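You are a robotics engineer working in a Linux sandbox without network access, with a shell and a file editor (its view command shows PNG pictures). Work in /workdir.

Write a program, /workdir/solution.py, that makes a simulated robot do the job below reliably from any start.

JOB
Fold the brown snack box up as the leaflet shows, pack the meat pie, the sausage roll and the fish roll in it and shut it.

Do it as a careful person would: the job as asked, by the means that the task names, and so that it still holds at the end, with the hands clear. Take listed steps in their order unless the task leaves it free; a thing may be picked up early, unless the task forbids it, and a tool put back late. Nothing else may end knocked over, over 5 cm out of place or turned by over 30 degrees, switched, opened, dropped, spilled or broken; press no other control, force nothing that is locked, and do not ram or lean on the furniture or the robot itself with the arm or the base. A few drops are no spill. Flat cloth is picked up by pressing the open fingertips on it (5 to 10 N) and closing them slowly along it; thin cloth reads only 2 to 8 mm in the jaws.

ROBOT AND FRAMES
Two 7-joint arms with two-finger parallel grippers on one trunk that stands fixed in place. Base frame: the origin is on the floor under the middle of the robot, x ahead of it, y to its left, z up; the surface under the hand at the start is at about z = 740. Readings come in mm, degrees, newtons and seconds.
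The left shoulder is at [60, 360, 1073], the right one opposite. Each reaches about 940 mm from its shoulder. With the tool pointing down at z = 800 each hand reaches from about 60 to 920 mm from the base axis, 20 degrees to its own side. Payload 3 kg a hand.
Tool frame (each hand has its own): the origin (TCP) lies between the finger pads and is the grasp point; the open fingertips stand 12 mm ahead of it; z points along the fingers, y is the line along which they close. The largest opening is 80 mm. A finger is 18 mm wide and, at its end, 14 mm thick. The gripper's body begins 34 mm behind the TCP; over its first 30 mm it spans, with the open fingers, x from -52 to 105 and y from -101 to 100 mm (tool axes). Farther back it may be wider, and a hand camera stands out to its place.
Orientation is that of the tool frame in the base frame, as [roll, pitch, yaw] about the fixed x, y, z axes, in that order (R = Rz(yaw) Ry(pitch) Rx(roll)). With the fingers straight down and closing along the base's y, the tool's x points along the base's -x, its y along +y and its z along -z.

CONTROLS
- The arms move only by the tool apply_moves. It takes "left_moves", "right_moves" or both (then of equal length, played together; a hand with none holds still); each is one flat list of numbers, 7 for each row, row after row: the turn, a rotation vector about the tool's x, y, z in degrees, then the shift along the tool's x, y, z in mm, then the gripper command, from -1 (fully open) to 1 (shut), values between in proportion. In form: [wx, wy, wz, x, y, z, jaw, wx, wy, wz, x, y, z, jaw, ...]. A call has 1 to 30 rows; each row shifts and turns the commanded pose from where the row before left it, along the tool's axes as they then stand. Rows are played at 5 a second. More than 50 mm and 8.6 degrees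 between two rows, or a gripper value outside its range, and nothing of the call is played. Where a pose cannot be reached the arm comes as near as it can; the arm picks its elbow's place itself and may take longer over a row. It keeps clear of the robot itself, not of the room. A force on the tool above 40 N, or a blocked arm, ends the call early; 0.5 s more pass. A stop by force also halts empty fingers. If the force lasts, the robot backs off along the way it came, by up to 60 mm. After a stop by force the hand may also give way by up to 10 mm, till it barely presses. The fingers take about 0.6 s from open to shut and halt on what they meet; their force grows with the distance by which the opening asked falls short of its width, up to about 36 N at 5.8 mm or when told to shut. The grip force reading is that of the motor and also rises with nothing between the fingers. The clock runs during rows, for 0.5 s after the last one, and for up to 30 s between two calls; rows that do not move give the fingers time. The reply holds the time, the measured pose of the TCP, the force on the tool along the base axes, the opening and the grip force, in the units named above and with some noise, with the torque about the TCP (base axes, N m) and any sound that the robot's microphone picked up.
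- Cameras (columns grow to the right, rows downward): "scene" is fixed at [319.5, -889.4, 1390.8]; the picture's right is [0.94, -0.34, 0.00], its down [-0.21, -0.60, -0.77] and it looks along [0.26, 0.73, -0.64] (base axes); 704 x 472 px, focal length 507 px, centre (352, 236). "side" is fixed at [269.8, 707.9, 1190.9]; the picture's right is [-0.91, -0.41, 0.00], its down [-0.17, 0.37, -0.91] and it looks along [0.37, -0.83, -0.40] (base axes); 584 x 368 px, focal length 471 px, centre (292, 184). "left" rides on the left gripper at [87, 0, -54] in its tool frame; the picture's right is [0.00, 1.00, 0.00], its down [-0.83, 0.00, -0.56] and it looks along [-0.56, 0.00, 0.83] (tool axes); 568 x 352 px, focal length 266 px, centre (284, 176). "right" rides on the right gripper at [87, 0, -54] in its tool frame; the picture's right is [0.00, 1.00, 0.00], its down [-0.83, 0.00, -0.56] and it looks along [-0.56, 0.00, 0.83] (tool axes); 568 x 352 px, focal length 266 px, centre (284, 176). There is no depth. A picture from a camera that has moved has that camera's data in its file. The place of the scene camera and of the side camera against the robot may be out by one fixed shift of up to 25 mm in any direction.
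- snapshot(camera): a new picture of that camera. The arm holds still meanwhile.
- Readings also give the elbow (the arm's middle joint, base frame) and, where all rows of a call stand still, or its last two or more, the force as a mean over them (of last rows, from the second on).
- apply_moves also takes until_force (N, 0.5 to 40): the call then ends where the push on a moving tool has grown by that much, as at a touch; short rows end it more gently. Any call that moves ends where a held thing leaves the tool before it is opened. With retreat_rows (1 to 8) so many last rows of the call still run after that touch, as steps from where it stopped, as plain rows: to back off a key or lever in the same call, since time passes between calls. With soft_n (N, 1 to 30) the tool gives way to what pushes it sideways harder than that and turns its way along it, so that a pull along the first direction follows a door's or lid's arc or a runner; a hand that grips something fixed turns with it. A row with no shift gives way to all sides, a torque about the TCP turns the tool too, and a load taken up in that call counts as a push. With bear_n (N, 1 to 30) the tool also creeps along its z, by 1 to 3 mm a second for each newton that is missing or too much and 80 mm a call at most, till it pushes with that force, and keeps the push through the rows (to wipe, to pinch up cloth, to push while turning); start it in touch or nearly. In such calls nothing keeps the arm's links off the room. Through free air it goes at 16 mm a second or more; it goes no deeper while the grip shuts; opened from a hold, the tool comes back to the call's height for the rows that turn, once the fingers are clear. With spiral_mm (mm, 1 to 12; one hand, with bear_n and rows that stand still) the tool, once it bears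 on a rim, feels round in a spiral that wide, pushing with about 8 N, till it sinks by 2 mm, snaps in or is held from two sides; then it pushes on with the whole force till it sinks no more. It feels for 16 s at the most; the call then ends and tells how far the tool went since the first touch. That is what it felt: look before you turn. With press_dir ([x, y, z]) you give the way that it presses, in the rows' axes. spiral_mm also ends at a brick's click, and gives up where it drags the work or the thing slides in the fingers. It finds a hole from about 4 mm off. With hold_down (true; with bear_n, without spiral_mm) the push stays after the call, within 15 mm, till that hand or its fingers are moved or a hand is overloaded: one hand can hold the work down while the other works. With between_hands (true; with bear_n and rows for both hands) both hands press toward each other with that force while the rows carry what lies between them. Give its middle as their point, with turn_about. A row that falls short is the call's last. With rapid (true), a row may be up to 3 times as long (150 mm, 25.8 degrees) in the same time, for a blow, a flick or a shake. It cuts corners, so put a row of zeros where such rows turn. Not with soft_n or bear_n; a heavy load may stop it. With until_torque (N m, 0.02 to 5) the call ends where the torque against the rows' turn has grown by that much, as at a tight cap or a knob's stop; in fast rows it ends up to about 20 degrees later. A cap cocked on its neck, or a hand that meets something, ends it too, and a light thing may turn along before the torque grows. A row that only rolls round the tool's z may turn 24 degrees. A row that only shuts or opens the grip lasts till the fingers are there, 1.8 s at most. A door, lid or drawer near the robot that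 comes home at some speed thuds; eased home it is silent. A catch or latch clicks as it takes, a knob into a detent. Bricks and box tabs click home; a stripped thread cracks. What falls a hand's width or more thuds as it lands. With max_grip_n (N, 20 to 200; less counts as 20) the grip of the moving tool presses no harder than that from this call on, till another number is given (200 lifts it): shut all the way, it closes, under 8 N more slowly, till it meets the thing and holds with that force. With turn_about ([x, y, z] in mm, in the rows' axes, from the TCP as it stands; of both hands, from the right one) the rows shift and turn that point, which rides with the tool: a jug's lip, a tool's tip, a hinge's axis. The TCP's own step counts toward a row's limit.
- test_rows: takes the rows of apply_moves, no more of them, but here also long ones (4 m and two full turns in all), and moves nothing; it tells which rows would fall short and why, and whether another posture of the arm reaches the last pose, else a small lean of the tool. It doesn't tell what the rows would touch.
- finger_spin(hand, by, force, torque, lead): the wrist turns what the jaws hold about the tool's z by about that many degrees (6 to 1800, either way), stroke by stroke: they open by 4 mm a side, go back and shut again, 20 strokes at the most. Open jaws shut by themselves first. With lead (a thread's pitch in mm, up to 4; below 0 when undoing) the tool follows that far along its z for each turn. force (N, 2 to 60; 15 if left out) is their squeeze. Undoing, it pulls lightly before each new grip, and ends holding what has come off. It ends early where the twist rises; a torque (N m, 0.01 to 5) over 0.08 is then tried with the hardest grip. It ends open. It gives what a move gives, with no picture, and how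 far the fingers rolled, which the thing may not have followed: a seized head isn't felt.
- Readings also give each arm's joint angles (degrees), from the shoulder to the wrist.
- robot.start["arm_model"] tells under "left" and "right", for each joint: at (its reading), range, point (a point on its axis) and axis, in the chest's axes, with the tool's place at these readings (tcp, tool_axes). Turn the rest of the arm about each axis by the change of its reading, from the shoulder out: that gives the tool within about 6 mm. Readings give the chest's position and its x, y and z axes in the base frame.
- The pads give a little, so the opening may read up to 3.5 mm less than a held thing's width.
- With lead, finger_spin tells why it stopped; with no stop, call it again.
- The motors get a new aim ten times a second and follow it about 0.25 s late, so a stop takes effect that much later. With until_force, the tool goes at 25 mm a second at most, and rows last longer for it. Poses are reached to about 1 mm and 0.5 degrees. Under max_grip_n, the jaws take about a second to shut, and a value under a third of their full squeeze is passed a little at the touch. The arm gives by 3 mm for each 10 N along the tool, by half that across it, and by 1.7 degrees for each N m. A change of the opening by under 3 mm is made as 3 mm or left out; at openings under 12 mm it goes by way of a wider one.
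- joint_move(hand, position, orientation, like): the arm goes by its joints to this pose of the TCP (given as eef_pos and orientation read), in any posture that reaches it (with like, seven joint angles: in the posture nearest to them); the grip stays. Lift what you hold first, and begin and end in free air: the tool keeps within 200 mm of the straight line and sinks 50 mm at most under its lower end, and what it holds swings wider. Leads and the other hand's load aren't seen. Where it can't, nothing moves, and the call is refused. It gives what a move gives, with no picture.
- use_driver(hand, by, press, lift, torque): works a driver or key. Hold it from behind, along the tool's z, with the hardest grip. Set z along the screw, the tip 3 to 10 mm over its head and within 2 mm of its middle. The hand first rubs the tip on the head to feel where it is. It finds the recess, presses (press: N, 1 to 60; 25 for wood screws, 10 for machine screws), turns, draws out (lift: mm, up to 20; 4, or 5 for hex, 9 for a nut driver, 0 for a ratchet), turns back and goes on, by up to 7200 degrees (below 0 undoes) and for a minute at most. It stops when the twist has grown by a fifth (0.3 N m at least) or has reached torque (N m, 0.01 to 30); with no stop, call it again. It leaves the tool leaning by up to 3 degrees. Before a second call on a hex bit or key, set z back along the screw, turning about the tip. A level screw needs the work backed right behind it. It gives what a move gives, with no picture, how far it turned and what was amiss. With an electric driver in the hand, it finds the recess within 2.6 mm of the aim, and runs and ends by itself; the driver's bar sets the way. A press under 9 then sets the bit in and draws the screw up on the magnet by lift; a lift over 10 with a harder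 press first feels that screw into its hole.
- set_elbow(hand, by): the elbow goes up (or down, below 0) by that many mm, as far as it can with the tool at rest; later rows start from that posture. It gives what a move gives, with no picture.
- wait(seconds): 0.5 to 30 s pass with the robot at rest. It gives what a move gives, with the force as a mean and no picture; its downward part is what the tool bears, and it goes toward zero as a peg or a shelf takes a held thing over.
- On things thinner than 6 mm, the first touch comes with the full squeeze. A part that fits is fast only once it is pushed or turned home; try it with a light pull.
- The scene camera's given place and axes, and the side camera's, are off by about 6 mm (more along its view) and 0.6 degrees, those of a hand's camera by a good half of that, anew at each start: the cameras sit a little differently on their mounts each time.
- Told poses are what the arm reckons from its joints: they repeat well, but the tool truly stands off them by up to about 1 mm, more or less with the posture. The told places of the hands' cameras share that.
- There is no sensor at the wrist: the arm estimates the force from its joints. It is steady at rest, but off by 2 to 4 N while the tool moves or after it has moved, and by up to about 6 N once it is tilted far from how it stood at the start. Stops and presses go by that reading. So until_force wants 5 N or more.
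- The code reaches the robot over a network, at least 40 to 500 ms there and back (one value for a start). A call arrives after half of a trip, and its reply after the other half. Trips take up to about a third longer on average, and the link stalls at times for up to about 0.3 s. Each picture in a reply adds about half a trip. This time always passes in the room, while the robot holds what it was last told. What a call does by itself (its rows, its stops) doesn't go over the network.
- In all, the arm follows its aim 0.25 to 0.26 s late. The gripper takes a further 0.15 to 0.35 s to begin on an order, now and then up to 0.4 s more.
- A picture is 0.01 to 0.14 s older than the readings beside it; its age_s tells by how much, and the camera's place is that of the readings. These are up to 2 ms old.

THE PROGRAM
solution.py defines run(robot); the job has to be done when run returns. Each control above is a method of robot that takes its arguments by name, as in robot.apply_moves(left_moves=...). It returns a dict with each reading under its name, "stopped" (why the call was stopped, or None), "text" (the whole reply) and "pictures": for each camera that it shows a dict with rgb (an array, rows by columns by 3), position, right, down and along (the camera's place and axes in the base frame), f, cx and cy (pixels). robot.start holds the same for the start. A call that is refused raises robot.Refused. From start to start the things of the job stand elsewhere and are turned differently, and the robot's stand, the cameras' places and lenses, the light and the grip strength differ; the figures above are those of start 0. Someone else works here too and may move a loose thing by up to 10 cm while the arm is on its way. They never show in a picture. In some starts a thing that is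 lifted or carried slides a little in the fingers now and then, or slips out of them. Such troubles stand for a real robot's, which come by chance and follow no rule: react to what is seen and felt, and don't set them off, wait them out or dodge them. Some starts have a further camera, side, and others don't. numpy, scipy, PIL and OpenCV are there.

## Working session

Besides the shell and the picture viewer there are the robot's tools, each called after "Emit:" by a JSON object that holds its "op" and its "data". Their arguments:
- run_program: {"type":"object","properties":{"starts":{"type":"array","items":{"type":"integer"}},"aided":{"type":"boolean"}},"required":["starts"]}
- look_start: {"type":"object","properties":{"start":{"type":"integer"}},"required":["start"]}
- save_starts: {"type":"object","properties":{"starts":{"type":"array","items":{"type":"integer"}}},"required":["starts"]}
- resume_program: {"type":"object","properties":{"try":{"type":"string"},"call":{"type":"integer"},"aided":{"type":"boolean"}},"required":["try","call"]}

Start 0 reads:
clock: 0.0
left_eef_pos: [580.6, 276.7, 1081.6]
left_orientation: [180.0, 0.1, -180.0]
left_force: [0.0, 0.0, 0.0]
left_wrist_torque: [0.0, 0.0, 0.0]
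left_opening: 79.9
left_finger_force: 0.0
left_joint angles: [4.1, -3.9, 4.8, 121.6, 0.4, 62.3, 8.7]
left_elbow: [119.8, 348.9, 1394.0]
right_eef_pos: [537.8, -302.4, 1031.6]
right_orientation: [180.0, 0.0, -180.0]
right_force: [0.0, 0.0, 0.0]
right_wrist_torque: [0.0, 0.0, 0.0]
right_opening: 79.9
right_finger_force: 0.0
right_joint angles: [3.6, -8.6, 3.2, 134.7, 0.6, 54.0, 6.4]
right_elbow: [94.1, -353.1, 1398.0]
chest position: [-0.1, 0.0, 1073.1]
chest axes: [[1.0, 0.0, 0.0], [0.0, 1.0, 0.0], [0.0, 0.0, 1.0]]
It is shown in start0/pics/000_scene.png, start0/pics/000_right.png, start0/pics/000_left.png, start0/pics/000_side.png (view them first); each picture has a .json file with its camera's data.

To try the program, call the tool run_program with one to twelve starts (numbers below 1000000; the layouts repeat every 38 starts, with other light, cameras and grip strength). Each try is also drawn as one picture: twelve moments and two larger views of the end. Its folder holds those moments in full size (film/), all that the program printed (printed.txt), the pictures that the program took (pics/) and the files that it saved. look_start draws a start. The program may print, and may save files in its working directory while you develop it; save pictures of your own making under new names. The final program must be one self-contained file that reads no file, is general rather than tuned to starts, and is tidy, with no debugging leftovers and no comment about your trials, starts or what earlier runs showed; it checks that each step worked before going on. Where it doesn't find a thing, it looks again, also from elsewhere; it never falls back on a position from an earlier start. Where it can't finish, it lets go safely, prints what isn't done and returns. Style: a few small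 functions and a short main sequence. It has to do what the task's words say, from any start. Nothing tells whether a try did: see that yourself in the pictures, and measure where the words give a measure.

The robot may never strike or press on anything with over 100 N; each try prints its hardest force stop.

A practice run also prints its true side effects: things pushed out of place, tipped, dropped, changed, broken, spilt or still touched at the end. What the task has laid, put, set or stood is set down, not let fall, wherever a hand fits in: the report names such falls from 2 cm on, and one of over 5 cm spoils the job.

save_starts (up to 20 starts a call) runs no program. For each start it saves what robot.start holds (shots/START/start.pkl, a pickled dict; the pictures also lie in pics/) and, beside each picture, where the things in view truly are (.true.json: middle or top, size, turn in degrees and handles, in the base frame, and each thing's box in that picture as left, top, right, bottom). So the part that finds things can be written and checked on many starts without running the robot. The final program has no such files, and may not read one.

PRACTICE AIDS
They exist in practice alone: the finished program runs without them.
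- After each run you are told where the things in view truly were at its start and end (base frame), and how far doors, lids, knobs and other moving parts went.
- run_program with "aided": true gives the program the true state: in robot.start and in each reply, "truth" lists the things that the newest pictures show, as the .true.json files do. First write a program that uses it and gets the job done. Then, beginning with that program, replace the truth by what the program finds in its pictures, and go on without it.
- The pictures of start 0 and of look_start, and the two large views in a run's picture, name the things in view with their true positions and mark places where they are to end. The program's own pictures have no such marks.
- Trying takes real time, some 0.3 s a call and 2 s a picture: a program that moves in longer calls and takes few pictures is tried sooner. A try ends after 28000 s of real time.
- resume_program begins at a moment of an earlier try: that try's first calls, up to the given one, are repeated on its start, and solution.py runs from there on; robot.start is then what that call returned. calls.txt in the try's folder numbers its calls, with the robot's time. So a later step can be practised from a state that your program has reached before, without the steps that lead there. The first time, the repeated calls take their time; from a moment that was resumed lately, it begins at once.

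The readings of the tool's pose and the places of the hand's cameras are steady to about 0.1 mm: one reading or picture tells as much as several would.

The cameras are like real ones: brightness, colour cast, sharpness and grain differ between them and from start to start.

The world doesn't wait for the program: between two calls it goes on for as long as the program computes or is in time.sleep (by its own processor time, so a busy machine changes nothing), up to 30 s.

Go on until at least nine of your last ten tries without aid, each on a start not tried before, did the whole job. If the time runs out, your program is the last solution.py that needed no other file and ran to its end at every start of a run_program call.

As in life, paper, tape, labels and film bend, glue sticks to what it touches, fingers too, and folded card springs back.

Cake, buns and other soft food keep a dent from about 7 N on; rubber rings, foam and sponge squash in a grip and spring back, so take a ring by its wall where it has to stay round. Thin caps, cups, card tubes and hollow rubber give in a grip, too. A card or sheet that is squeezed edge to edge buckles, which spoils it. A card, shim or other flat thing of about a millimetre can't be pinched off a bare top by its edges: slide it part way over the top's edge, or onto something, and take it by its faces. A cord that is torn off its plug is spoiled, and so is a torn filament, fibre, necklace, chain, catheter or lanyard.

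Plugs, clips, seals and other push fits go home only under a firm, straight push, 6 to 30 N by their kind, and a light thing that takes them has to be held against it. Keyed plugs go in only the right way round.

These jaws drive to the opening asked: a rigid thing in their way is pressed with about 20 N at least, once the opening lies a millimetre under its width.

```bash
cd /workdir && ls -laR . | head -50 && cat start0/pics/*.json && nproc && free -g && python3 -c "import numpy, scipy, cv2, PIL; print(numpy.__version__, scipy.__version__, cv2.__version__, PIL.__version__)"; python3 --version
```

```text
.:
total 16
drwxr-xr-x  4 agent agent 4096 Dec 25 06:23 .
drwxr-xr-x 22 root  root  4096 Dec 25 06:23 ..
drwxr-xr-x  2 agent agent 4096 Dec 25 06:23 pics
drwxr-xr-x  3 agent agent 4096 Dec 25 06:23 start0

./pics:
total 8
drwxr-xr-x 2 agent agent 4096 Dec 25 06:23 .
drwxr-xr-x 4 agent agent 4096 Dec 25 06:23 ..

./start0:
total 12
drwxr-xr-x 3 agent agent 4096 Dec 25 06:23 .
drwxr-xr-x 4 agent agent 4096 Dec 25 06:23 ..
drwxr-xr-x 2 agent agent 4096 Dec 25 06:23 pics

./start0/pics:
total 1316
drwxr-xr-x 2 agent agent   4096 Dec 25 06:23 .
drwxr-xr-x 3 agent agent   4096 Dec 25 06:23 ..
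-rw-r--r-- 1 agent agent    195 Jan  1  1970 000_left.json
-rw-r--r-- 1 agent agent 259391 Jan  1  1970 000_left.png
-rw-r--r-- 1 agent agent    194 Jan  1  1970 000_right.json
-rw-r--r-- 1 agent agent 283905 Jan  1  1970 000_right.png
-rw-r--r-- 1 agent agent    197 Jan  1  1970 000_scene.json
-rw-r--r-- 1 agent agent 478439 Jan  1  1970 000_scene.png
-rw-r--r-- 1 agent agent    194 Jan  1  1970 000_side.json
-rw-r--r-- 1 agent agent 291088 Jan  1  1970 000_side.png
{"position": [495.0, 277.4, 1134.9], "right": [0.0016, 1.0, -0.0006], "down": [0.8276, -0.0011, 0.5615], "along": [0.5615, -0.0014, -0.8276], "f": 265.7, "cx": 284.0, "cy": 176.0, "age_s": 0.024}{"position": [452.1, -303.3, 1084.7], "right": [0.0004, 1.0, -0.0003], "down": [0.828, -0.0001, 0.5607], "along": [0.5607, -0.0005, -0.828], "f": 265.7, "cx": 284.0, "cy": 176.0, "age_s": 0.028}{"position": [319.5, -889.4, 1390.8], "right": [0.9414, -0.3372, 0.0], "down": [-0.2144, -0.5985, -0.7719], "along": [0.2603, 0.7267, -0.6358], "f": 506.6, "cx": 352.0, "cy": 236.0, "age_s": 0.044}{"position": [269.8, 707.9, 1190.9], "right": [-0.9129, -0.4082, 0.0], "down": [-0.165, 0.369, -0.9147], "along": [0.3734, -0.835, -0.4042], "f": 471.1, "cx": 292.0, "cy": 184.0, "age_s": 0.043}2
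               total        used        free      shared  buff/cache   available
Mem:               3           0           3           0           0           3
Swap:              0           0           0
2.3.5 1.16.1 4.12.0 12.3.0
Python 3.13.15
```

View /workdir/start0/pics/000_scene.png

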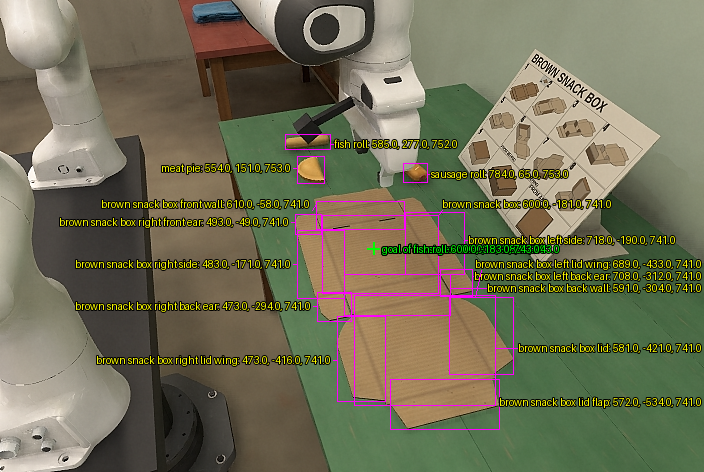

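View /workdir/start0/pics/000_right.png

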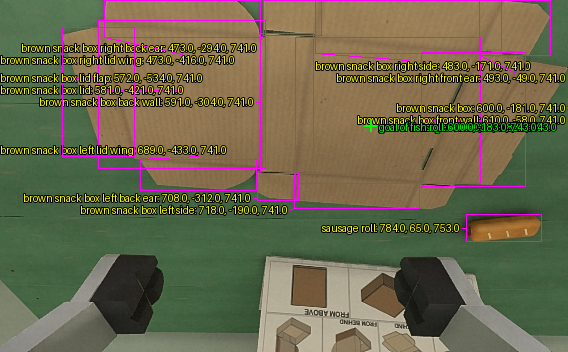

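View /workdir/start0/pics/000_left.png

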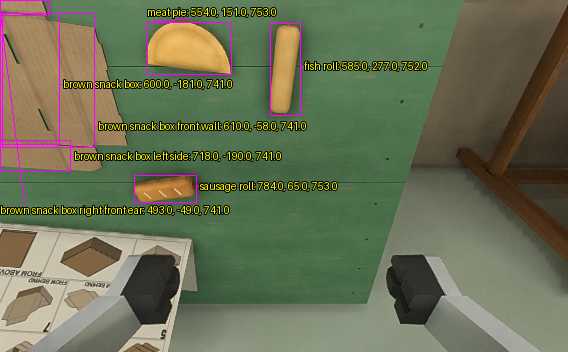

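View /workdir/start0/pics/000_side.png

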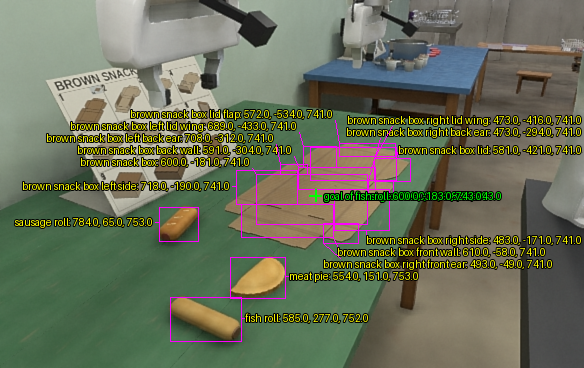

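Emit:
{"op": "save_starts", "data": {"starts": [0,1,2,3,4,5,6,7,8,9,10,11,12,13,14,15,16,17,18,19]}}

```text
shots/0: start.pkl, pics/000_scene.true.json, pics/000_right.true.json, pics/000_left.true.json, pics/000_side.true.json
shots/1: start.pkl, pics/000_scene.true.json, pics/000_right.true.json, pics/000_left.true.json, pics/000_side.true.json
shots/2: start.pkl, pics/000_scene.true.json, pics/000_right.true.json, pics/000_left.true.json, pics/000_side.true.json
shots/3: start.pkl, pics/000_scene.true.json, pics/000_right.true.json, pics/000_left.true.json, pics/000_side.true.json
shots/4: start.pkl, pics/000_scene.true.json, pics/000_right.true.json, pics/000_left.true.json, pics/000_side.true.json
shots/5: start.pkl, pics/000_scene.true.json, pics/000_right.true.json, pics/000_left.true.json, pics/000_side.true.json
shots/6: start.pkl, pics/000_scene.true.json, pics/000_right.true.json, pics/000_left.true.json, pics/000_side.true.json
shots/7: start.pkl, pics/000_scene.true.json, pics/000_right.true.json, pics/000_left.true.json, pics/000_side.true.json
shots/8: start.pkl, pics/000_scene.true.json, pics/000_right.true.json, pics/000_left.true.json, pics/000_side.true.json
shots/9: start.pkl, pics/000_scene.true.json, pics/000_right.true.json, pics/000_left.true.json, pics/000_side.true.json
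shots/10: start.pkl, pics/000_scene.true.json, pics/000_right.true.json, pics/000_left.true.json, pics/000_side.true.json
shots/11: start.pkl, pics/000_scene.true.json, pics/000_right.true.json, pics/000_left.true.json, pics/000_side.true.json
shots/12: start.pkl, pics/000_scene.true.json, pics/000_right.true.json, pics/000_left.true.json, pics/000_side.true.json
shots/13: start.pkl, pics/000_scene.true.json, pics/000_right.true.json, pics/000_left.true.json, pics/000_side.true.json
shots/14: start.pkl, pics/000_scene.true.json, pics/000_right.true.json, pics/000_left.true.json, pics/000_side.true.json
shots/15: start.pkl, pics/000_scene.true.json, pics/000_right.true.json, pics/000_left.true.json, pics/000_side.true.json
shots/16: start.pkl, pics/000_scene.true.json, pics/000_right.true.json, pics/000_left.true.json, pics/000_side.true.json
shots/17: start.pkl, pics/000_scene.true.json, pics/000_right.true.json, pics/000_left.true.json, pics/000_side.true.json
shots/18: start.pkl, pics/000_scene.true.json, pics/000_right.true.json, pics/000_left.true.json, pics/000_side.true.json
shots/19: start.pkl, pics/000_scene.true.json, pics/000_right.true.json, pics/000_left.true.json, pics/000_side.true.json
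```

```bash
cd /workdir && ls -R shots | head -40; cat shots/0/pics/*scene*.true.json 2>/dev/null || cat shots/0/*scene*.true.json
```

```text
shots:
0
1
10
11
12
13
14
15
16
17
18
19
2
3
4
5
6
7
8
9

shots/0:
pics
start.pkl

shots/0/pics:
000_left.json
000_left.png
000_left.true.json
000_right.json
000_right.png
000_right.true.json
000_scene.json
000_scene.png
000_scene.true.json
000_side.json
000_side.png
000_side.true.json

{"time_s": 0.0, "things": [{"name": "brown snack box", "centre": [600.0, -181.0, 741.0], "size": [183.0, 193.0, 3.0], "yaw": 175.0, "tilt": 0, "foot_top_z": [740.0, 743.0], "box": [322, 215, 438, 293]}, {"name": "meat pie", "centre": [554.0, 151.0, 753.0], "size": [112.0, 57.0, 26.0], "yaw": 83.0, "tilt": 0, "foot_top_z": [740.0, 766.0], "box": [297, 156, 324, 183]}, {"name": "brown snack box inside", "top": [600.0, -183.0, 743.0], "size": [156.0, 156.0], "yaw": 175.0}, {"name": "sausage roll", "centre": [784.0, 65.0, 753.0], "size": [105.0, 38.0, 27.0], "yaw": 99.0, "tilt": 0, "foot_top_z": [740.0, 767.0], "box": [403, 163, 427, 182]}, {"name": "fish roll", "centre": [585.0, 277.0, 752.0], "size": [115.0, 30.0, 25.0], "yaw": -7.0, "tilt": 0, "foot_top_z": [740.0, 765.0], "box": [285, 134, 330, 149]}, {"name": "brown snack box back wall", "centre": [591.0, -304.0, 741.0], "moves": "turns", "axis": [-1.0, 0.08, 0.0], "pivot": [593.0, -277.0, 741.0], "now": -0.0, "shut_open": [90.0, 0.0], "box": [344, 274, 450, 315]}, {"name": "brown snack box right back ear", "centre": [473.0, -294.0, 741.0], "handles": [[476.0, -317.0, 741.0]], "moves": "turns", "axis": [-1.0, 0.08, 0.0], "pivot": [475.0, -264.0, 741.0], "now": 0.0, "shut_open": [90.0, 0.0], "box": [317, 292, 351, 321]}, {"name": "brown snack box lid", "centre": [581.0, -421.0, 741.0], "moves": "turns",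 "axis": [-1.0, 0.08, 0.0], "pivot": [589.0, -330.0, 741.0], "now": 0.0, "shut_open": [90.0, 0.0], "box": [354, 295, 495, 405]}, {"name": "brown snack box right lid wing", "centre": [473.0, -416.0, 741.0], "handles": [[456.0, -427.0, 741.0]], "moves": "turns", "axis": [0.08, 1.0, 0.0], "pivot": [495.0, -415.0, 741.0], "now": 0.0, "shut_open": [90.0, 0.0], "box": [337, 316, 385, 401]}, {"name": "brown snack box right side", "centre": [483.0, -171.0, 741.0], "moves": "turns", "axis": [0.08, 1.0, 0.0], "pivot": [509.0, -174.0, 741.0], "now": 0.0, "shut_open": [90.0, 0.0], "box": [297, 230, 344, 298]}, {"name": "brown snack box left back ear", "centre": [708.0, -312.0, 741.0], "handles": [[696.0, -334.0, 741.0]], "moves": "turns", "axis": [-1.0, 0.08, 0.0], "pivot": [711.0, -283.0, 741.0], "now": 0.0, "shut_open": [90.0, 0.0], "box": [440, 269, 472, 296]}, {"name": "brown snack box left lid wing", "centre": [689.0, -433.0, 741.0], "handles": [[704.0, -447.0, 741.0]], "moves": "turns", "axis": [-0.08, -1.0, 0.0], "pivot": [668.0, -428.0, 741.0], "now": 0.0, "shut_open": [90.0, 0.0], "box": [449, 297, 513, 374]}, {"name": "brown snack box left side", "centre": [718.0, -190.0, 741.0], "moves": "turns", "axis": [-0.08, -1.0, 0.0], "pivot": [692.0, -188.0, 741.0], "now": 0.0, "shut_open": [90.0, 0.0], "box": [405, 212, 464, 274]}, {"name": "brown snack box lid flap", "centre": [572.0, -534.0, 741.0], "handles": [[571.0, -549.0, 741.0]], "moves": "turns", "axis": [-1.0, 0.08, 0.0], "pivot": [574.0, -512.0, 741.0], "now": 0.0, "shut_open": [90.0, 0.0], "box": [390, 379, 499, 429]}, {"name": "brown snack box front wall", "centre": [610.0, -58.0, 741.0], "moves": "turns", "axis": [1.0, -0.08, 0.0], "pivot": [608.0, -85.0, 741.0], "now": -0.0, "shut_open": [90.0, 0.0], "box": [316, 201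, 404, 229]}, {"name": "brown snack box right front ear", "centre": [493.0, -49.0, 741.0], "handles": [[499.0, -27.0, 741.0]], "moves": "turns", "axis": [1.0, -0.08, 0.0], "pivot": [490.0, -79.0, 741.0], "now": -0.0, "shut_open": [90.0, 0.0], "box": [295, 214, 321, 234]}]}
```

```bash
cd /workdir && mkdir -p dev && cat > dev/summ.py <<'EOF'
import json,pickle,glob,sys
import numpy as np
for s in range(38):
    try: st=pickle.load(open(f'shots/{s}/start.pkl','rb'))
    except Exception as e: continue
    T={}
    for f in glob.glob(f'shots/{s}/pics/*.true.json'):
        for t in json.load(open(f))['things']: T[t['name']]=t
    print(s, list(st['pictures']), 'L',st['left_eef_pos'],'R',st['right_eef_pos'], st['chest position'])
    for n,t in T.items():
        if 'size' in t: print('    ',n,t.get('centre',t.get('top')),t['size'],t['yaw'])
    if s==0: print(st.keys()); print(st['text']); print(st['arm_model']); print(list(T))
EOF
python3 dev/summ.py
```

```text
0 ['scene', 'right', 'left', 'side'] L [580.6, 276.7, 1081.6] R [537.8, -302.4, 1031.6] [-0.1, 0.0, 1073.1]
     brown snack box [600.0, -181.0, 741.0] [183.0, 193.0, 3.0] 175.0
     meat pie [554.0, 151.0, 753.0] [112.0, 57.0, 26.0] 83.0
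     brown snack box inside [600.0, -183.0, 743.0] [156.0, 156.0] 175.0
     sausage roll [784.0, 65.0, 753.0] [105.0, 38.0, 27.0] 99.0
     fish roll [585.0, 277.0, 752.0] [115.0, 30.0, 25.0] -7.0
dict_keys(['stopped', 'text', 'clock', 'left_eef_pos', 'left_orientation', 'left_force', 'left_wrist_torque', 'left_opening', 'left_finger_force', 'left_joint angles', 'left_elbow', 'right_eef_pos', 'right_orientation', 'right_force', 'right_wrist_torque', 'right_opening', 'right_finger_force', 'right_joint angles', 'right_elbow', 'chest position', 'chest axes', 'pictures', 'arm_model'])
clock: 0.0
left_eef_pos: [580.6, 276.7, 1081.6]
left_orientation: [180.0, 0.1, -180.0]
left_force: [0.0, 0.0, 0.0]
left_wrist_torque: [0.0, 0.0, 0.0]
left_opening: 79.9
left_finger_force: 0.0
left_joint angles: [4.1, -3.9, 4.8, 121.6, 0.4, 62.3, 8.7]
left_elbow: [119.8, 348.9, 1394.0]
right_eef_pos: [537.8, -302.4, 1031.6]
right_orientation: [180.0, 0.0, -180.0]
right_force: [0.0, 0.0, 0.0]
right_wrist_torque: [0.0, 0.0, 0.0]
right_opening: 79.9
right_finger_force: 0.0
right_joint angles: [3.6, -8.6, 3.2, 134.7, 0.6, 54.0, 6.4]
right_elbow: [94.1, -353.1, 1398.0]
chest position: [-0.1, 0.0, 1073.1]
chest axes: [[1.0, 0.0, 0.0], [0.0, 1.0, 0.0], [0.0, 0.0, 1.0]]
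{'left': {'at': [4.14, -3.95, 4.84, 121.59, 0.4, 62.28, 8.74], 'range': [[-164.0, 164.0], [-99.0, 99.0], [-164.0, 164.0], [6.0, 174.0], [-164.0, 164.0], [-33.0, 179.0], [-209.0, 119.0]], 'point': [[60.0, 360.0, 0.0], [60.0, 360.0, 0.0], [38.3, 361.6, 315.3], [119.6, 348.7, 320.9], [493.5, 290.3, 215.7], [493.5, 290.3, 215.7], [580.6, 276.8, 108.8]], 'axis': [[0.0, 0.0, -1.0], [0.0722, 0.9974, 0.0], [0.0686, -0.005, -0.9976], [0.1558, 0.9878, 0.0058], [-0.8753, 0.1354, 0.4642], [0.1526, 0.9883, -0.0004], [-0.001, 0.0006, 1.0]], 'slides': [False, False, False, False, False, False, False], 'tcp': [580.7, 276.8, 8.8], 'tool_axes': [[-1.0, 0.0006, -0.001], [0.0006, 1.0, -0.0006], [0.001, -0.0006, -1.0]]}, 'right': {'at': [3.6, -8.65, 3.22, 134.68, 0.59, 53.96, 6.4], 'range': [[-164.0, 164.0], [-99.0, 99.0], [-164.0, 164.0], [6.0, 174.0], [-164.0, 164.0], [-33.0, 179.0], [-209.0, 119.0]], 'point': [[60.0, -360.0, 0.0], [60.0, -360.0, 0.0], [12.6, -363.0, 312.4], [93.6, -353.3, 324.8], [450.2, -312.2, 165.5], [450.2, -312.2, 165.5], [537.7, -302.4, 58.5]], 'axis': [[0.0, 0.0, 1.0], [-0.0627, 0.998, 0.0], [-0.1501, -0.0094, 0.9886], [-0.118, 0.993, -0.0084], [0.8035, 0.0905, -0.5885], [-0.112, 0.9937, -0.0001], [-0.0002, -0.0002, -1.0]], 'slides': [False, False, False, False, False, False, False], 'tcp': [537.6, -302.4, -41.5], 'tool_axes': [[-1.0, -0.0006, 0.0002], [-0.0006, 1.0, -0.0002], [-0.0002, -0.0002, -1.0]]}}
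['brown snack box', 'meat pie', 'brown snack box inside', 'sausage roll', 'fish roll', 'brown snack box back wall', 'brown snack box right back ear', 'brown snack box lid', 'brown snack box right lid wing', 'brown snack box right side', 'brown snack box left back ear', 'brown snack box left lid wing', 'brown snack box left side', 'brown snack box lid flap', 'brown snack box front wall', 'brown snack box right front ear']
1 ['scene', 'right', 'left', 'side'] L [654.1, 170.9, 1030.7] R [506.3, -280.4, 1014.4] [-0.0, 0.0, 1072.8]
     brown snack box [583.0, -241.0, 741.0] [183.0, 193.0, 3.0] 162.0
     meat pie [474.0, 44.0, 753.0] [112.0, 57.0, 26.0] 145.0
     brown snack box inside [582.0, -243.0, 743.0] [156.0, 156.0] 162.0
     sausage roll [513.0, 185.0, 753.0] [105.0, 38.0, 27.0] 91.0
     fish roll [736.0, 164.0, 752.0] [115.0, 30.0, 25.0] 23.0
2 ['scene', 'right', 'left', 'side'] L [609.1, 236.2, 978.9] R [521.0, -246.6, 994.1] [0.2, -0.1, 1073.0]
     brown snack box [560.0, -159.0, 741.0] [183.0, 193.0, 3.0] 174.0
     meat pie [473.0, 98.0, 753.0] [112.0, 57.0, 26.0] 4.0
     brown snack box inside [560.0, -161.0, 743.0] [156.0, 156.0] 174.0
     sausage roll [793.0, 120.0, 753.0] [105.0, 38.0, 27.0] 26.0
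     fish roll [678.0, 133.0, 752.0] [115.0, 30.0, 25.0] -89.0
3 ['scene', 'right', 'left', 'side'] L [535.6, 126.8, 974.5] R [579.7, -272.4, 1052.8] [-0.0, 0.0, 1072.9]
     brown snack box [597.0, -207.0, 741.0] [183.0, 193.0, 3.0] 172.0
     meat pie [464.0, 80.0, 753.0] [112.0, 57.0, 26.0] 116.0
     brown snack box inside [597.0, -209.0, 743.0] [156.0, 156.0] 172.0
     sausage roll [567.0, 79.0, 753.0] [105.0, 38.0, 27.0] 98.0
     fish roll [693.0, 67.0, 752.0] [115.0, 30.0, 25.0] -8.0
4 ['scene', 'right', 'left', 'side'] L [506.7, 373.2, 1008.8] R [545.2, -108.9, 1021.4] [-0.0, -0.2, 1073.0]
     brown snack box [623.0, -110.0, 741.0] [183.0, 193.0, 3.0] 149.0
     meat pie [535.0, 237.0, 753.0] [112.0, 57.0, 26.0] -112.0
     brown snack box inside [622.0, -112.0, 743.0] [156.0, 156.0] 149.0
     sausage roll [632.0, 382.0, 753.0] [105.0, 38.0, 27.0] -113.0
     fish roll [744.0, 303.0, 752.0] [115.0, 30.0, 25.0] -128.0
5 ['scene', 'right', 'left', 'side'] L [419.5, 351.8, 1047.0] R [482.8, -45.6, 1006.1] [-0.1, 0.0, 1072.9]
     brown snack box [650.0, 5.0, 741.0] [183.0, 193.0, 3.0] 149.0
     meat pie [466.0, 334.0, 753.0] [112.0, 57.0, 26.0] -9.0
     brown snack box inside [649.0, 3.0, 743.0] [156.0, 156.0] 149.0
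     sausage roll [494.0, 210.0, 753.0] [105.0, 38.0, 27.0] -108.0
     fish roll [610.0, 278.0, 752.0] [115.0, 30.0, 25.0] -15.0
6 ['scene', 'right', 'left', 'side'] L [569.8, 256.3, 1068.0] R [562.1, -306.9, 1072.7] [0.1, -0.1, 1073.1]
     brown snack box [640.0, -184.0, 741.0] [183.0, 193.0, 3.0] 176.0
     meat pie [544.0, 131.0, 753.0] [112.0, 57.0, 26.0] 65.0
     brown snack box inside [640.0, -186.0, 743.0] [156.0, 156.0] 176.0
     sausage roll [818.0, 57.0, 753.0] [105.0, 38.0, 27.0] -96.0
     fish roll [671.0, 144.0, 752.0] [115.0, 30.0, 25.0] 16.0
7 ['scene', 'right', 'left', 'side'] L [553.3, 285.4, 1077.7] R [625.2, -275.3, 1070.0] [-0.0, 0.0, 1073.1]
     brown snack box [631.0, -149.0, 741.0] [183.0, 193.0, 3.0] -163.0
     meat pie [576.0, 155.0, 753.0] [112.0, 57.0, 26.0] -171.0
     brown snack box inside [631.0, -151.0, 743.0] [156.0, 156.0] -163.0
     sausage roll [727.0, 256.0, 753.0] [105.0, 38.0, 27.0] 107.0
     fish roll [499.0, 311.0, 752.0] [115.0, 30.0, 25.0] 174.0
8 ['scene', 'right', 'left', 'side'] L [502.0, 169.3, 1070.0] R [587.0, -313.5, 1039.3] [0.0, 0.2, 1072.8]
     brown snack box [568.0, -195.0, 741.0] [183.0, 193.0, 3.0] -152.0
     meat pie [491.0, 98.0, 753.0] [112.0, 57.0, 26.0] 4.0
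     brown snack box inside [569.0, -197.0, 743.0] [156.0, 156.0] -152.0
     sausage roll [575.0, 204.0, 753.0] [105.0, 38.0, 27.0] 20.0
     fish roll [705.0, 138.0, 752.0] [115.0, 30.0, 25.0] -25.0
9 ['scene', 'right', 'left', 'side'] L [481.7, 331.3, 1002.0] R [670.7, -113.4, 981.8] [-0.1, 0.1, 1073.0]
     brown snack box [593.0, -34.0, 741.0] [183.0, 193.0, 3.0] -176.0
     meat pie [476.0, 369.0, 753.0] [112.0, 57.0, 26.0] 4.0
     brown snack box inside [593.0, -36.0, 743.0] [156.0, 156.0] -176.0
     sausage roll [702.0, 378.0, 753.0] [105.0, 38.0, 27.0] -8.0
     fish roll [612.0, 264.0, 752.0] [115.0, 30.0, 25.0] 41.0
     leaflet [952.0, -94.0, 873.0] [420.0, 193.0, 265.0] -97.0
10 ['scene', 'right', 'left', 'side'] L [476.7, 350.3, 1011.3] R [665.5, -139.7, 1057.0] [-0.1, 0.1, 1072.9]
     brown snack box [720.0, -16.0, 741.0] [183.0, 193.0, 3.0] -173.0
     meat pie [531.0, 339.0, 753.0] [112.0, 57.0, 26.0] 15.0
     brown snack box inside [720.0, -18.0, 743.0] [156.0, 156.0] -173.0
     sausage roll [646.0, 388.0, 753.0] [105.0, 38.0, 27.0] -81.0
     fish roll [711.0, 264.0, 752.0] [115.0, 30.0, 25.0] 174.0
11 ['scene', 'right', 'left', 'side'] L [498.3, 424.2, 1045.3] R [617.8, -107.6, 1072.3] [-0.0, 0.0, 1072.9]
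     brown snack box [520.0, -19.0, 741.0] [183.0, 193.0, 3.0] -178.0
     meat pie [501.0, 292.0, 753.0] [112.0, 57.0, 26.0] -92.0
     brown snack box inside [520.0, -20.0, 743.0] [156.0, 156.0] -178.0
     sausage roll [424.0, 291.0, 753.0] [105.0, 38.0, 27.0] -93.0
     fish roll [641.0, 339.0, 752.0] [115.0, 30.0, 25.0] 149.0
     leaflet [939.0, -87.0, 873.0] [420.0, 193.0, 265.0] -106.0
12 ['scene', 'right', 'left', 'side'] L [548.5, 340.3, 994.2] R [564.0, -231.0, 1015.3] [-0.0, -0.1, 1072.9]
     brown snack box [613.0, -153.0, 741.0] [183.0, 193.0, 3.0] -174.0
     meat pie [454.0, 244.0, 753.0] [112.0, 57.0, 26.0] 158.0
     brown snack box inside [613.0, -155.0, 743.0] [156.0, 156.0] -174.0
     sausage roll [486.0, 114.0, 753.0] [105.0, 38.0, 27.0] -115.0
     fish roll [667.0, 193.0, 752.0] [115.0, 30.0, 25.0] 115.0
13 ['scene', 'right', 'left', 'side'] L [574.2, 351.2, 1065.9] R [496.8, -139.1, 1016.5] [0.1, -0.0, 1073.2]
     brown snack box [584.0, -54.0, 741.0] [183.0, 193.0, 3.0] 171.0
     meat pie [467.0, 284.0, 753.0] [112.0, 57.0, 26.0] 75.0
     brown snack box inside [583.0, -56.0, 743.0] [156.0, 156.0] 171.0
     sausage roll [567.0, 266.0, 753.0] [105.0, 38.0, 27.0] -77.0
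     fish roll [698.0, 270.0, 752.0] [115.0, 30.0, 25.0] -14.0
14 ['scene', 'right', 'left', 'side'] L [575.3, 357.7, 1063.2] R [643.0, -112.7, 1049.2] [0.1, 0.1, 1072.9]
     brown snack box [586.0, 43.0, 741.0] [183.0, 193.0, 3.0] -167.0
     meat pie [464.0, 327.0, 753.0] [112.0, 57.0, 26.0] -32.0
     brown snack box inside [586.0, 41.0, 743.0] [156.0, 156.0] -167.0
     sausage roll [797.0, 150.0, 753.0] [105.0, 38.0, 27.0] -17.0
     fish roll [763.0, 258.0, 752.0] [115.0, 30.0, 25.0] 167.0
     leaflet [929.0, -166.0, 873.0] [420.0, 193.0, 265.0] -89.0
15 ['scene', 'right', 'left', 'side'] L [509.9, 197.9, 1002.1] R [562.7, -249.8, 1031.3] [0.1, -0.0, 1072.9]
     brown snack box [532.0, -201.0, 741.0] [183.0, 193.0, 3.0] -170.0
     meat pie [559.0, 133.0, 753.0] [112.0, 57.0, 26.0] 47.0
     brown snack box inside [533.0, -203.0, 743.0] [156.0, 156.0] -170.0
     sausage roll [740.0, 98.0, 753.0] [105.0, 38.0, 27.0] 81.0
     fish roll [641.0, 284.0, 752.0] [115.0, 30.0, 25.0] 104.0
16 ['scene', 'right', 'left', 'side'] L [546.4, 163.2, 984.6] R [454.6, -250.1, 1057.7] [-0.1, -0.0, 1073.1]
     brown snack box [600.0, -291.0, 741.0] [183.0, 193.0, 3.0] 178.0
     meat pie [760.0, 27.0, 753.0] [112.0, 57.0, 26.0] -25.0
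     brown snack box inside [600.0, -293.0, 743.0] [156.0, 156.0] 178.0
     sausage roll [566.0, 8.0, 753.0] [105.0, 38.0, 27.0] -50.0
     fish roll [707.0, 197.0, 752.0] [115.0, 30.0, 25.0] -75.0
17 ['scene', 'right', 'left', 'side'] L [460.2, 253.4, 1063.4] R [551.3, -129.4, 1062.6] [0.0, 0.0, 1073.1]
     brown snack box [584.0, -113.0, 741.0] [183.0, 193.0, 3.0] 163.0
     meat pie [547.0, 321.0, 753.0] [112.0, 57.0, 26.0] 26.0
     brown snack box inside [583.0, -114.0, 743.0] [156.0, 156.0] 163.0
     sausage roll [689.0, 279.0, 753.0] [105.0, 38.0, 27.0] 81.0
     fish roll [808.0, 342.0, 752.0] [115.0, 30.0, 25.0] -165.0
18 ['scene', 'right', 'left', 'side'] L [596.7, 307.7, 983.7] R [509.2, -95.7, 1049.6] [-0.1, -0.1, 1072.7]
     brown snack box [546.0, -108.0, 741.0] [183.0, 193.0, 3.0] 180.0
     meat pie [449.0, 214.0, 753.0] [112.0, 57.0, 26.0] 61.0
     brown snack box inside [546.0, -110.0, 743.0] [156.0, 156.0] 180.0
     sausage roll [597.0, 192.0, 753.0] [105.0, 38.0, 27.0] 77.0
     fish roll [654.0, 291.0, 752.0] [115.0, 30.0, 25.0] 3.0
19 ['scene', 'right', 'left', 'side'] L [527.6, 341.8, 986.0] R [629.6, -173.2, 973.7] [0.0, 0.0, 1073.0]
     brown snack box [621.0, -155.0, 741.0] [183.0, 193.0, 3.0] -168.0
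     meat pie [458.0, 115.0, 753.0] [112.0, 57.0, 26.0] 115.0
     brown snack box inside [621.0, -157.0, 743.0] [156.0, 156.0] -168.0
     sausage roll [567.0, 246.0, 753.0] [105.0, 38.0, 27.0] 88.0
     fish roll [707.0, 188.0, 752.0] [115.0, 30.0, 25.0] 36.0
```

Emit:
{"op": "save_starts", "data": {"starts": [20,21,22,23,24,25,26,27,28,29,30,31,32,33,34,35,36,37]}}

```text
shots/20: start.pkl, pics/000_scene.true.json, pics/000_right.true.json, pics/000_left.true.json, pics/000_side.true.json
shots/21: start.pkl, pics/000_scene.true.json, pics/000_right.true.json, pics/000_left.true.json, pics/000_side.true.json
shots/22: start.pkl, pics/000_scene.true.json, pics/000_right.true.json, pics/000_left.true.json, pics/000_side.true.json
shots/23: start.pkl, pics/000_scene.true.json, pics/000_right.true.json, pics/000_left.true.json, pics/000_side.true.json
shots/24: start.pkl, pics/000_scene.true.json, pics/000_right.true.json, pics/000_left.true.json, pics/000_side.true.json
shots/25: start.pkl, pics/000_scene.true.json, pics/000_right.true.json, pics/000_left.true.json, pics/000_side.true.json
shots/26: start.pkl, pics/000_scene.true.json, pics/000_right.true.json, pics/000_left.true.json, pics/000_side.true.json
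shots/27: start.pkl, pics/000_scene.true.json, pics/000_right.true.json, pics/000_left.true.json, pics/000_side.true.json
shots/28: start.pkl, pics/000_scene.true.json, pics/000_right.true.json, pics/000_left.true.json, pics/000_side.true.json
shots/29: start.pkl, pics/000_scene.true.json, pics/000_right.true.json, pics/000_left.true.json, pics/000_side.true.json
shots/30: start.pkl, pics/000_scene.true.json, pics/000_right.true.json, pics/000_left.true.json, pics/000_side.true.json
shots/31: start.pkl, pics/000_scene.true.json, pics/000_right.true.json, pics/000_left.true.json, pics/000_side.true.json
shots/32: start.pkl, pics/000_scene.true.json, pics/000_right.true.json, pics/000_left.true.json, pics/000_side.true.json
shots/33: start.pkl, pics/000_scene.true.json, pics/000_right.true.json, pics/000_left.true.json, pics/000_side.true.json
shots/34: start.pkl, pics/000_scene.true.json, pics/000_right.true.json, pics/000_left.true.json, pics/000_side.true.json
shots/35: start.pkl, pics/000_scene.true.json, pics/000_right.true.json, pics/000_left.true.json, pics/000_side.true.json
shots/36: start.pkl, pics/000_scene.true.json, pics/000_right.true.json, pics/000_left.true.json, pics/000_side.true.json
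shots/37: start.pkl, pics/000_scene.true.json, pics/000_right.true.json, pics/000_left.true.json, pics/000_side.true.json
```

```bash
cd /workdir && cat > dev/summ.py <<'EOF'
import json,pickle,glob,sys
import numpy as np
for s in range(38):
    try: st=pickle.load(open(f'shots/{s}/start.pkl','rb'))
    except Exception as e: continue
    T={}
    for f in glob.glob(f'shots/{s}/pics/*.true.json'):
        for t in json.load(open(f))['things']: T[t['name']]=t
    o=f'{s:2d} '
    for n in ['brown snack box','meat pie','sausage roll','fish roll','leaflet']:
        t=T.get(n)
        o+= f"{n[:5]} ({t['centre'][0]:4.0f},{t['centre'][1]:4.0f},{t['centre'][2]:3.0f}) {t['yaw']:5.0f} | " if t else '--'
    print(o, [k for k in T if not k.startswith('brown') and k not in ['meat pie','sausage roll','fish roll','leaflet']], len(st['pictures']))
EOF
python3 dev/summ.py
python3 - <<'EOF'
from PIL import Image
import numpy as np
for name,rng in (('a',range(0,12)),('b',range(12,24)),('c',range(24,38))):
    ims=[Image.open(f'/workdir/shots/{s}/pics/000_scene.png').convert('RGB').resize((528,354)) for s in rng]
    W=Image.new('RGB',(528*4,354*((len(ims)+3)//4)))
    for i,im in enumerate(ims): W.paste(im,((i%4)*528,(i//4)*354))
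    W.save(f'/workdir/dev/m_{name}.png')
EOF
```

```text
 0 brown ( 600,-181,741)   175 | meat  ( 554, 151,753)    83 | sausa ( 784,  65,753)    99 | fish  ( 585, 277,752)    -7 | -- [] 4
 1 brown ( 583,-241,741)   162 | meat  ( 474,  44,753)   145 | sausa ( 513, 185,753)    91 | fish  ( 736, 164,752)    23 | -- [] 4
 2 brown ( 560,-159,741)   174 | meat  ( 473,  98,753)     4 | sausa ( 793, 120,753)    26 | fish  ( 678, 133,752)   -89 | -- [] 4
 3 brown ( 597,-207,741)   172 | meat  ( 464,  80,753)   116 | sausa ( 567,  79,753)    98 | fish  ( 693,  67,752)    -8 | -- [] 4
 4 brown ( 623,-110,741)   149 | meat  ( 535, 237,753)  -112 | sausa ( 632, 382,753)  -113 | fish  ( 744, 303,752)  -128 | -- [] 4
 5 brown ( 650,   5,741)   149 | meat  ( 466, 334,753)    -9 | sausa ( 494, 210,753)  -108 | fish  ( 610, 278,752)   -15 | -- [] 4
 6 brown ( 640,-184,741)   176 | meat  ( 544, 131,753)    65 | sausa ( 818,  57,753)   -96 | fish  ( 671, 144,752)    16 | -- [] 4
 7 brown ( 631,-149,741)  -163 | meat  ( 576, 155,753)  -171 | sausa ( 727, 256,753)   107 | fish  ( 499, 311,752)   174 | -- [] 4
 8 brown ( 568,-195,741)  -152 | meat  ( 491,  98,753)     4 | sausa ( 575, 204,753)    20 | fish  ( 705, 138,752)   -25 | -- [] 4
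 9 brown ( 593, -34,741)  -176 | meat  ( 476, 369,753)     4 | sausa ( 702, 378,753)    -8 | fish  ( 612, 264,752)    41 | leafl ( 952, -94,873)   -97 |  [] 4
10 brown ( 720, -16,741)  -173 | meat  ( 531, 339,753)    15 | sausa ( 646, 388,753)   -81 | fish  ( 711, 264,752)   174 | -- [] 4
11 brown ( 520, -19,741)  -178 | meat  ( 501, 292,753)   -92 | sausa ( 424, 291,753)   -93 | fish  ( 641, 339,752)   149 | leafl ( 939, -87,873)  -106 |  [] 4
12 brown ( 613,-153,741)  -174 | meat  ( 454, 244,753)   158 | sausa ( 486, 114,753)  -115 | fish  ( 667, 193,752)   115 | -- [] 4
13 brown ( 584, -54,741)   171 | meat  ( 467, 284,753)    75 | sausa ( 567, 266,753)   -77 | fish  ( 698, 270,752)   -14 | -- [] 4
14 brown ( 586,  43,741)  -167 | meat  ( 464, 327,753)   -32 | sausa ( 797, 150,753)   -17 | fish  ( 763, 258,752)   167 | leafl ( 929,-166,873)   -89 |  [] 4
15 brown ( 532,-201,741)  -170 | meat  ( 559, 133,753)    47 | sausa ( 740,  98,753)    81 | fish  ( 641, 284,752)   104 | -- [] 4
16 brown ( 600,-291,741)   178 | meat  ( 760,  27,753)   -25 | sausa ( 566,   8,753)   -50 | fish  ( 707, 197,752)   -75 | -- [] 4
17 brown ( 584,-113,741)   163 | meat  ( 547, 321,753)    26 | sausa ( 689, 279,753)    81 | fish  ( 808, 342,752)  -165 | -- [] 4
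18 brown ( 546,-108,741)   180 | meat  ( 449, 214,753)    61 | sausa ( 597, 192,753)    77 | fish  ( 654, 291,752)     3 | -- [] 4
19 brown ( 621,-155,741)  -168 | meat  ( 458, 115,753)   115 | sausa ( 567, 246,753)    88 | fish  ( 707, 188,752)    36 | -- [] 4
20 brown ( 594,-205,741)  -175 | meat  ( 483, 105,753)   117 | sausa ( 634, 150,753)   175 | fish  ( 641, 279,752)  -113 | -- [] 4
21 brown ( 662,-133,741)  -173 | meat  ( 467, 172,753)    96 | sausa ( 626, 305,753)   -91 | fish  ( 715, 173,752)  -102 | -- [] 4
22 brown ( 562,-247,741)   180 | meat  ( 485,  56,753)  -116 | sausa ( 729,   5,753)   107 | fish  ( 621,  63,752)  -106 | -- [] 4
23 brown ( 655,-108,741)   151 | meat  ( 614, 199,753)  -153 | sausa ( 795, 225,753)   126 | fish  ( 564, 325,752)  -168 | -- [] 4
24 brown ( 636, -60,741)   161 | meat  ( 486, 327,753)    74 | sausa ( 681, 254,753)  -176 | fish  ( 660, 190,752)   -10 | -- [] 4
25 brown ( 573,-126,741)   168 | meat  ( 456, 385,753)    95 | sausa ( 829, 206,753)    86 | fish  ( 683, 300,752)    97 | -- [] 4
26 brown ( 670,-176,741)  -165 | meat  ( 525, 190,753)   -95 | sausa ( 664, 201,753)   -14 | fish  ( 816, 130,752)  -164 | -- [] 4
27 brown ( 569, -95,741)  -150 | meat  ( 422, 224,753)    30 | sausa ( 735, 234,753)   107 | fish  ( 578, 320,752)   176 | leafl ( 941,-103,873)   -83 |  [] 4
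28 brown ( 732,-231,741)   179 | meat  ( 587, 100,753)    97 | sausa ( 857,  64,753)  -128 | fish  ( 722, 290,752)    75 | -- [] 4
29 brown ( 593,-100,741)   173 | meat  ( 458, 222,753)   116 | sausa ( 760, 309,753)    30 | fish  ( 605, 231,752)   121 | -- [] 4
30 brown ( 655, -61,741)   164 | meat  ( 545, 237,753)    63 | sausa ( 669, 377,753)  -180 | fish  ( 747, 256,752)    27 | leafl ( 973,-109,873)   -83 |  [] 4
31 brown ( 652,-130,741)   179 | meat  ( 750, 296,753)   159 | sausa ( 712, 181,753)  -138 | fish  ( 858, 128,752)  -159 | -- [] 4
32 brown ( 623, -52,741)   161 | meat  ( 577, 299,753)   -44 | sausa ( 705, 234,753)  -135 | fish  ( 837, 307,752)  -166 | -- [] 4
33 brown ( 588, -87,741)   169 | meat  ( 520, 227,753)    74 | sausa ( 639, 335,753)  -141 | fish  ( 665, 182,752)    -7 | -- [] 4
34 brown ( 677,-123,741)  -164 | meat  ( 612, 270,753)    49 | sausa ( 723, 307,753)    81 | fish  ( 796, 133,752)    22 | -- [] 4
35 brown ( 633,-260,741)   147 | meat  ( 568, 111,753)   -79 | sausa ( 712,  93,753)    25 | fish  ( 839,  12,752)   145 | -- [] 4
36 brown ( 660,-168,741)   163 | meat  ( 511, 125,753)   138 | sausa ( 654, 133,753)   121 | fish  ( 752, 389,752)     4 | -- [] 4
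37 brown ( 641,-150,741)  -179 | meat  ( 549, 197,753)    19 | sausa ( 677, 166,753)   -56 | fish  ( 824, 169,752)    86 | -- [] 4
```

View /workdir/dev/m_a.png

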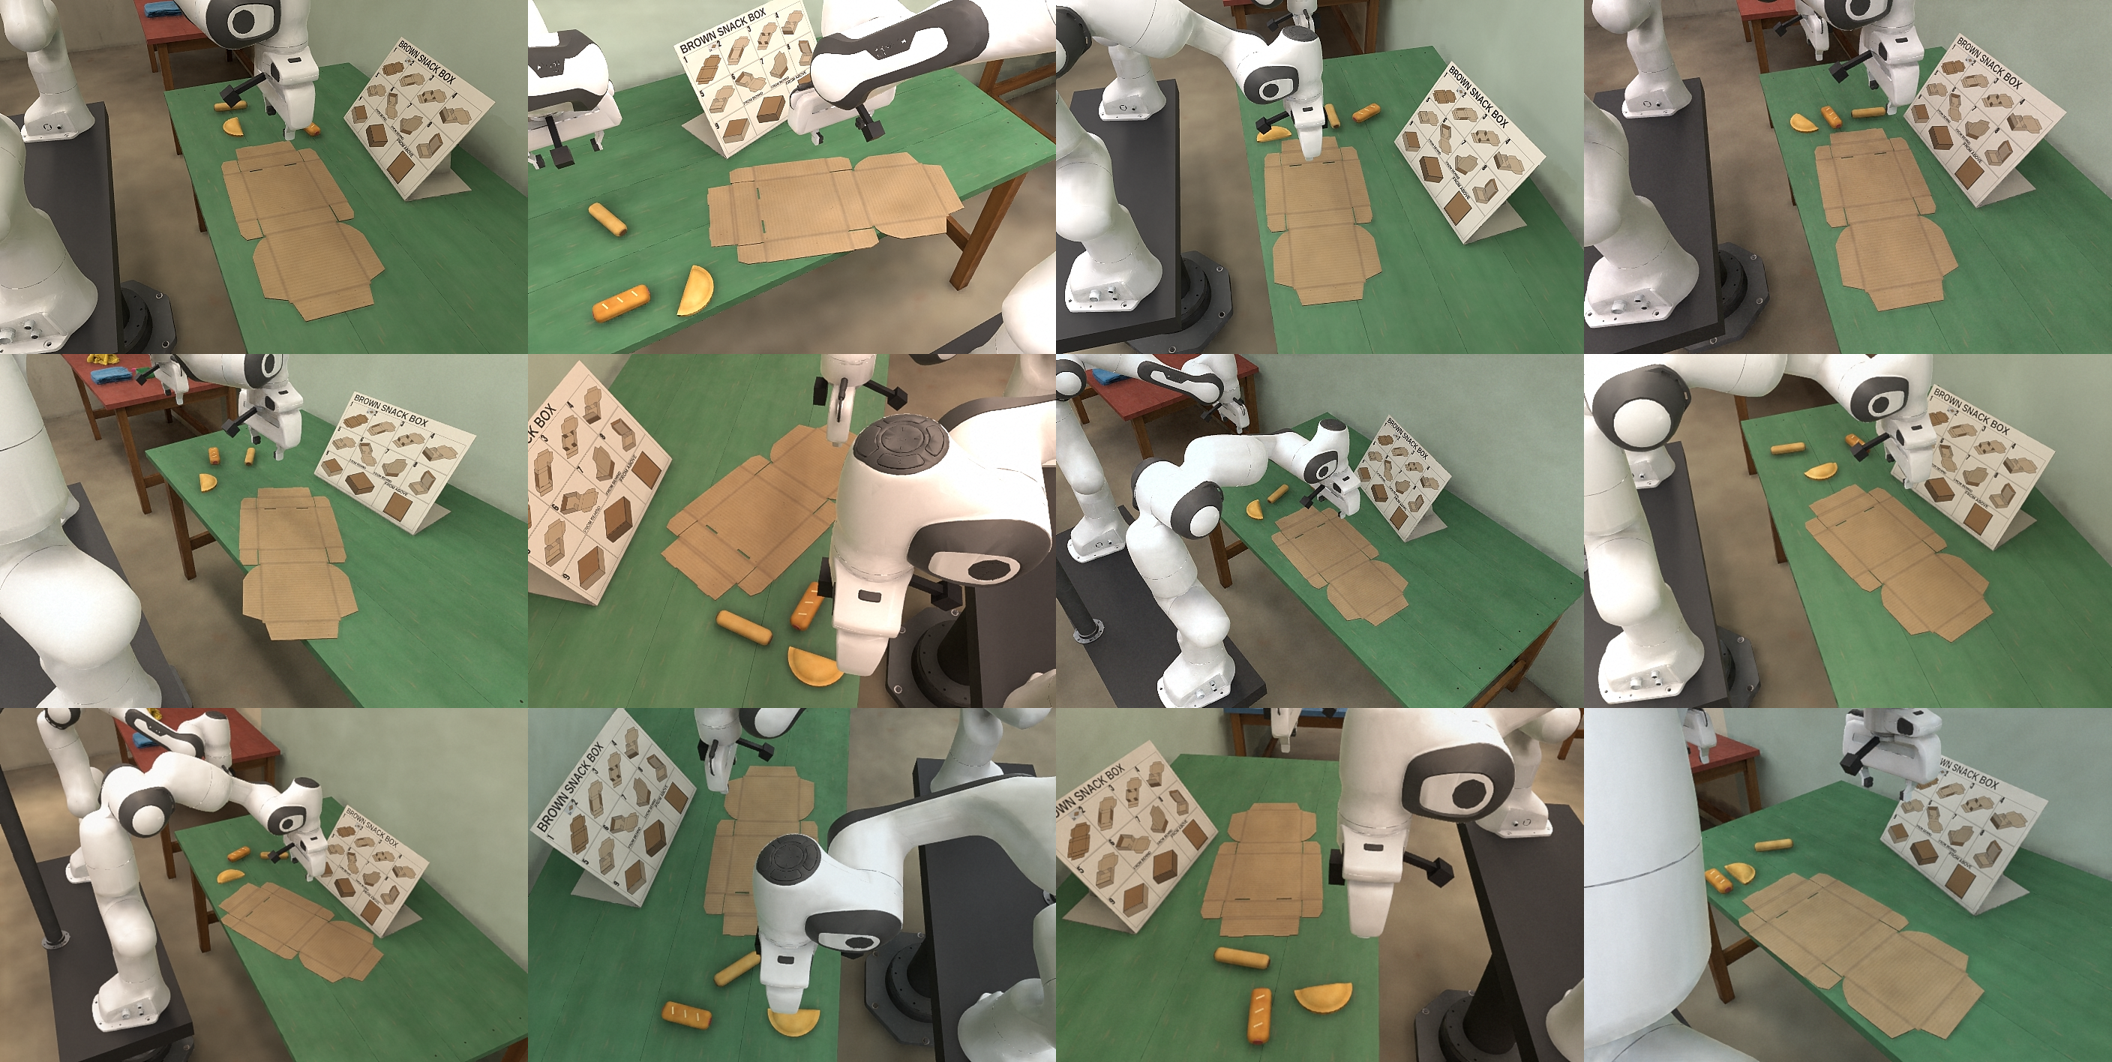

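```bash
cd /workdir && cat > solution.py <<'EOF'
import numpy as np, pickle
from scipy.spatial.transform import Rotation as Rot

def pose(r, h):
    return Rot.from_euler('xyz', r[h+'_orientation'], degrees=True).as_matrix(), np.array(r[h+'_eef_pos'], float)

def go(robot, r, h, R1, p1, jaw=-1):
    R0, p0 = pose(r, h)
    w = Rot.from_matrix(R0.T @ R1).as_rotvec()
    n = int(max(1, np.ceil(np.linalg.norm(p1-p0)/40), np.ceil(np.degrees(np.linalg.norm(w))/8)))
    rows = []
    R = R0
    for i in range(n):
        rows += list(np.degrees(w/n)) + list(R.T @ (p1-p0)/n) + [jaw]
        R = R @ Rot.from_rotvec(w/n).as_matrix()
    r = robot.apply_moves(**{h+'_moves': [float(v) for v in rows]})
    print(r['text'], list(r['pictures']))
    print('target', p1)
    return r

DOWN = np.diag([-1., 1, -1])
CAM = np.array([87., 0, -54])
def run(robot):
    r = robot.start
    for t in r.get('truth', []): print(t)
    R = Rot.from_euler('y', -20, degrees=True).as_matrix() @ DOWN
    along = R @ np.array([-0.56, 0, 0.83])
    c = np.array([930., -290, 880])
    for k, (dy, du, d) in enumerate([(0,0,300),(-100,70,170),(100,70,170),(100,-60,170),(-100,-60,170)]):
        up = np.array([0.6,0,0.8])
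        cam = c + np.array([0,dy,0]) + up*du - along*d
        r = go(robot, r, 'right', R, cam - R@CAM)
        s = robot.snapshot(camera='right')
        print(s['text'], list(s))
        for t in s.get('truth', []):
            if t['name']=='leaflet': print(t)
    R = Rot.from_euler('y', 30, degrees=True).as_matrix() @ DOWN
    for k, cam in enumerate([(600,-250,1100),(600,-80,930),(600,-280,930),(590,-450,930)]):
        r = go(robot, r, 'right', R, np.array(cam) - R@CAM)
        s = robot.snapshot(camera='right')
        for t in s.get('truth', []): print(t)
EOF
```

```text
(no output)
```

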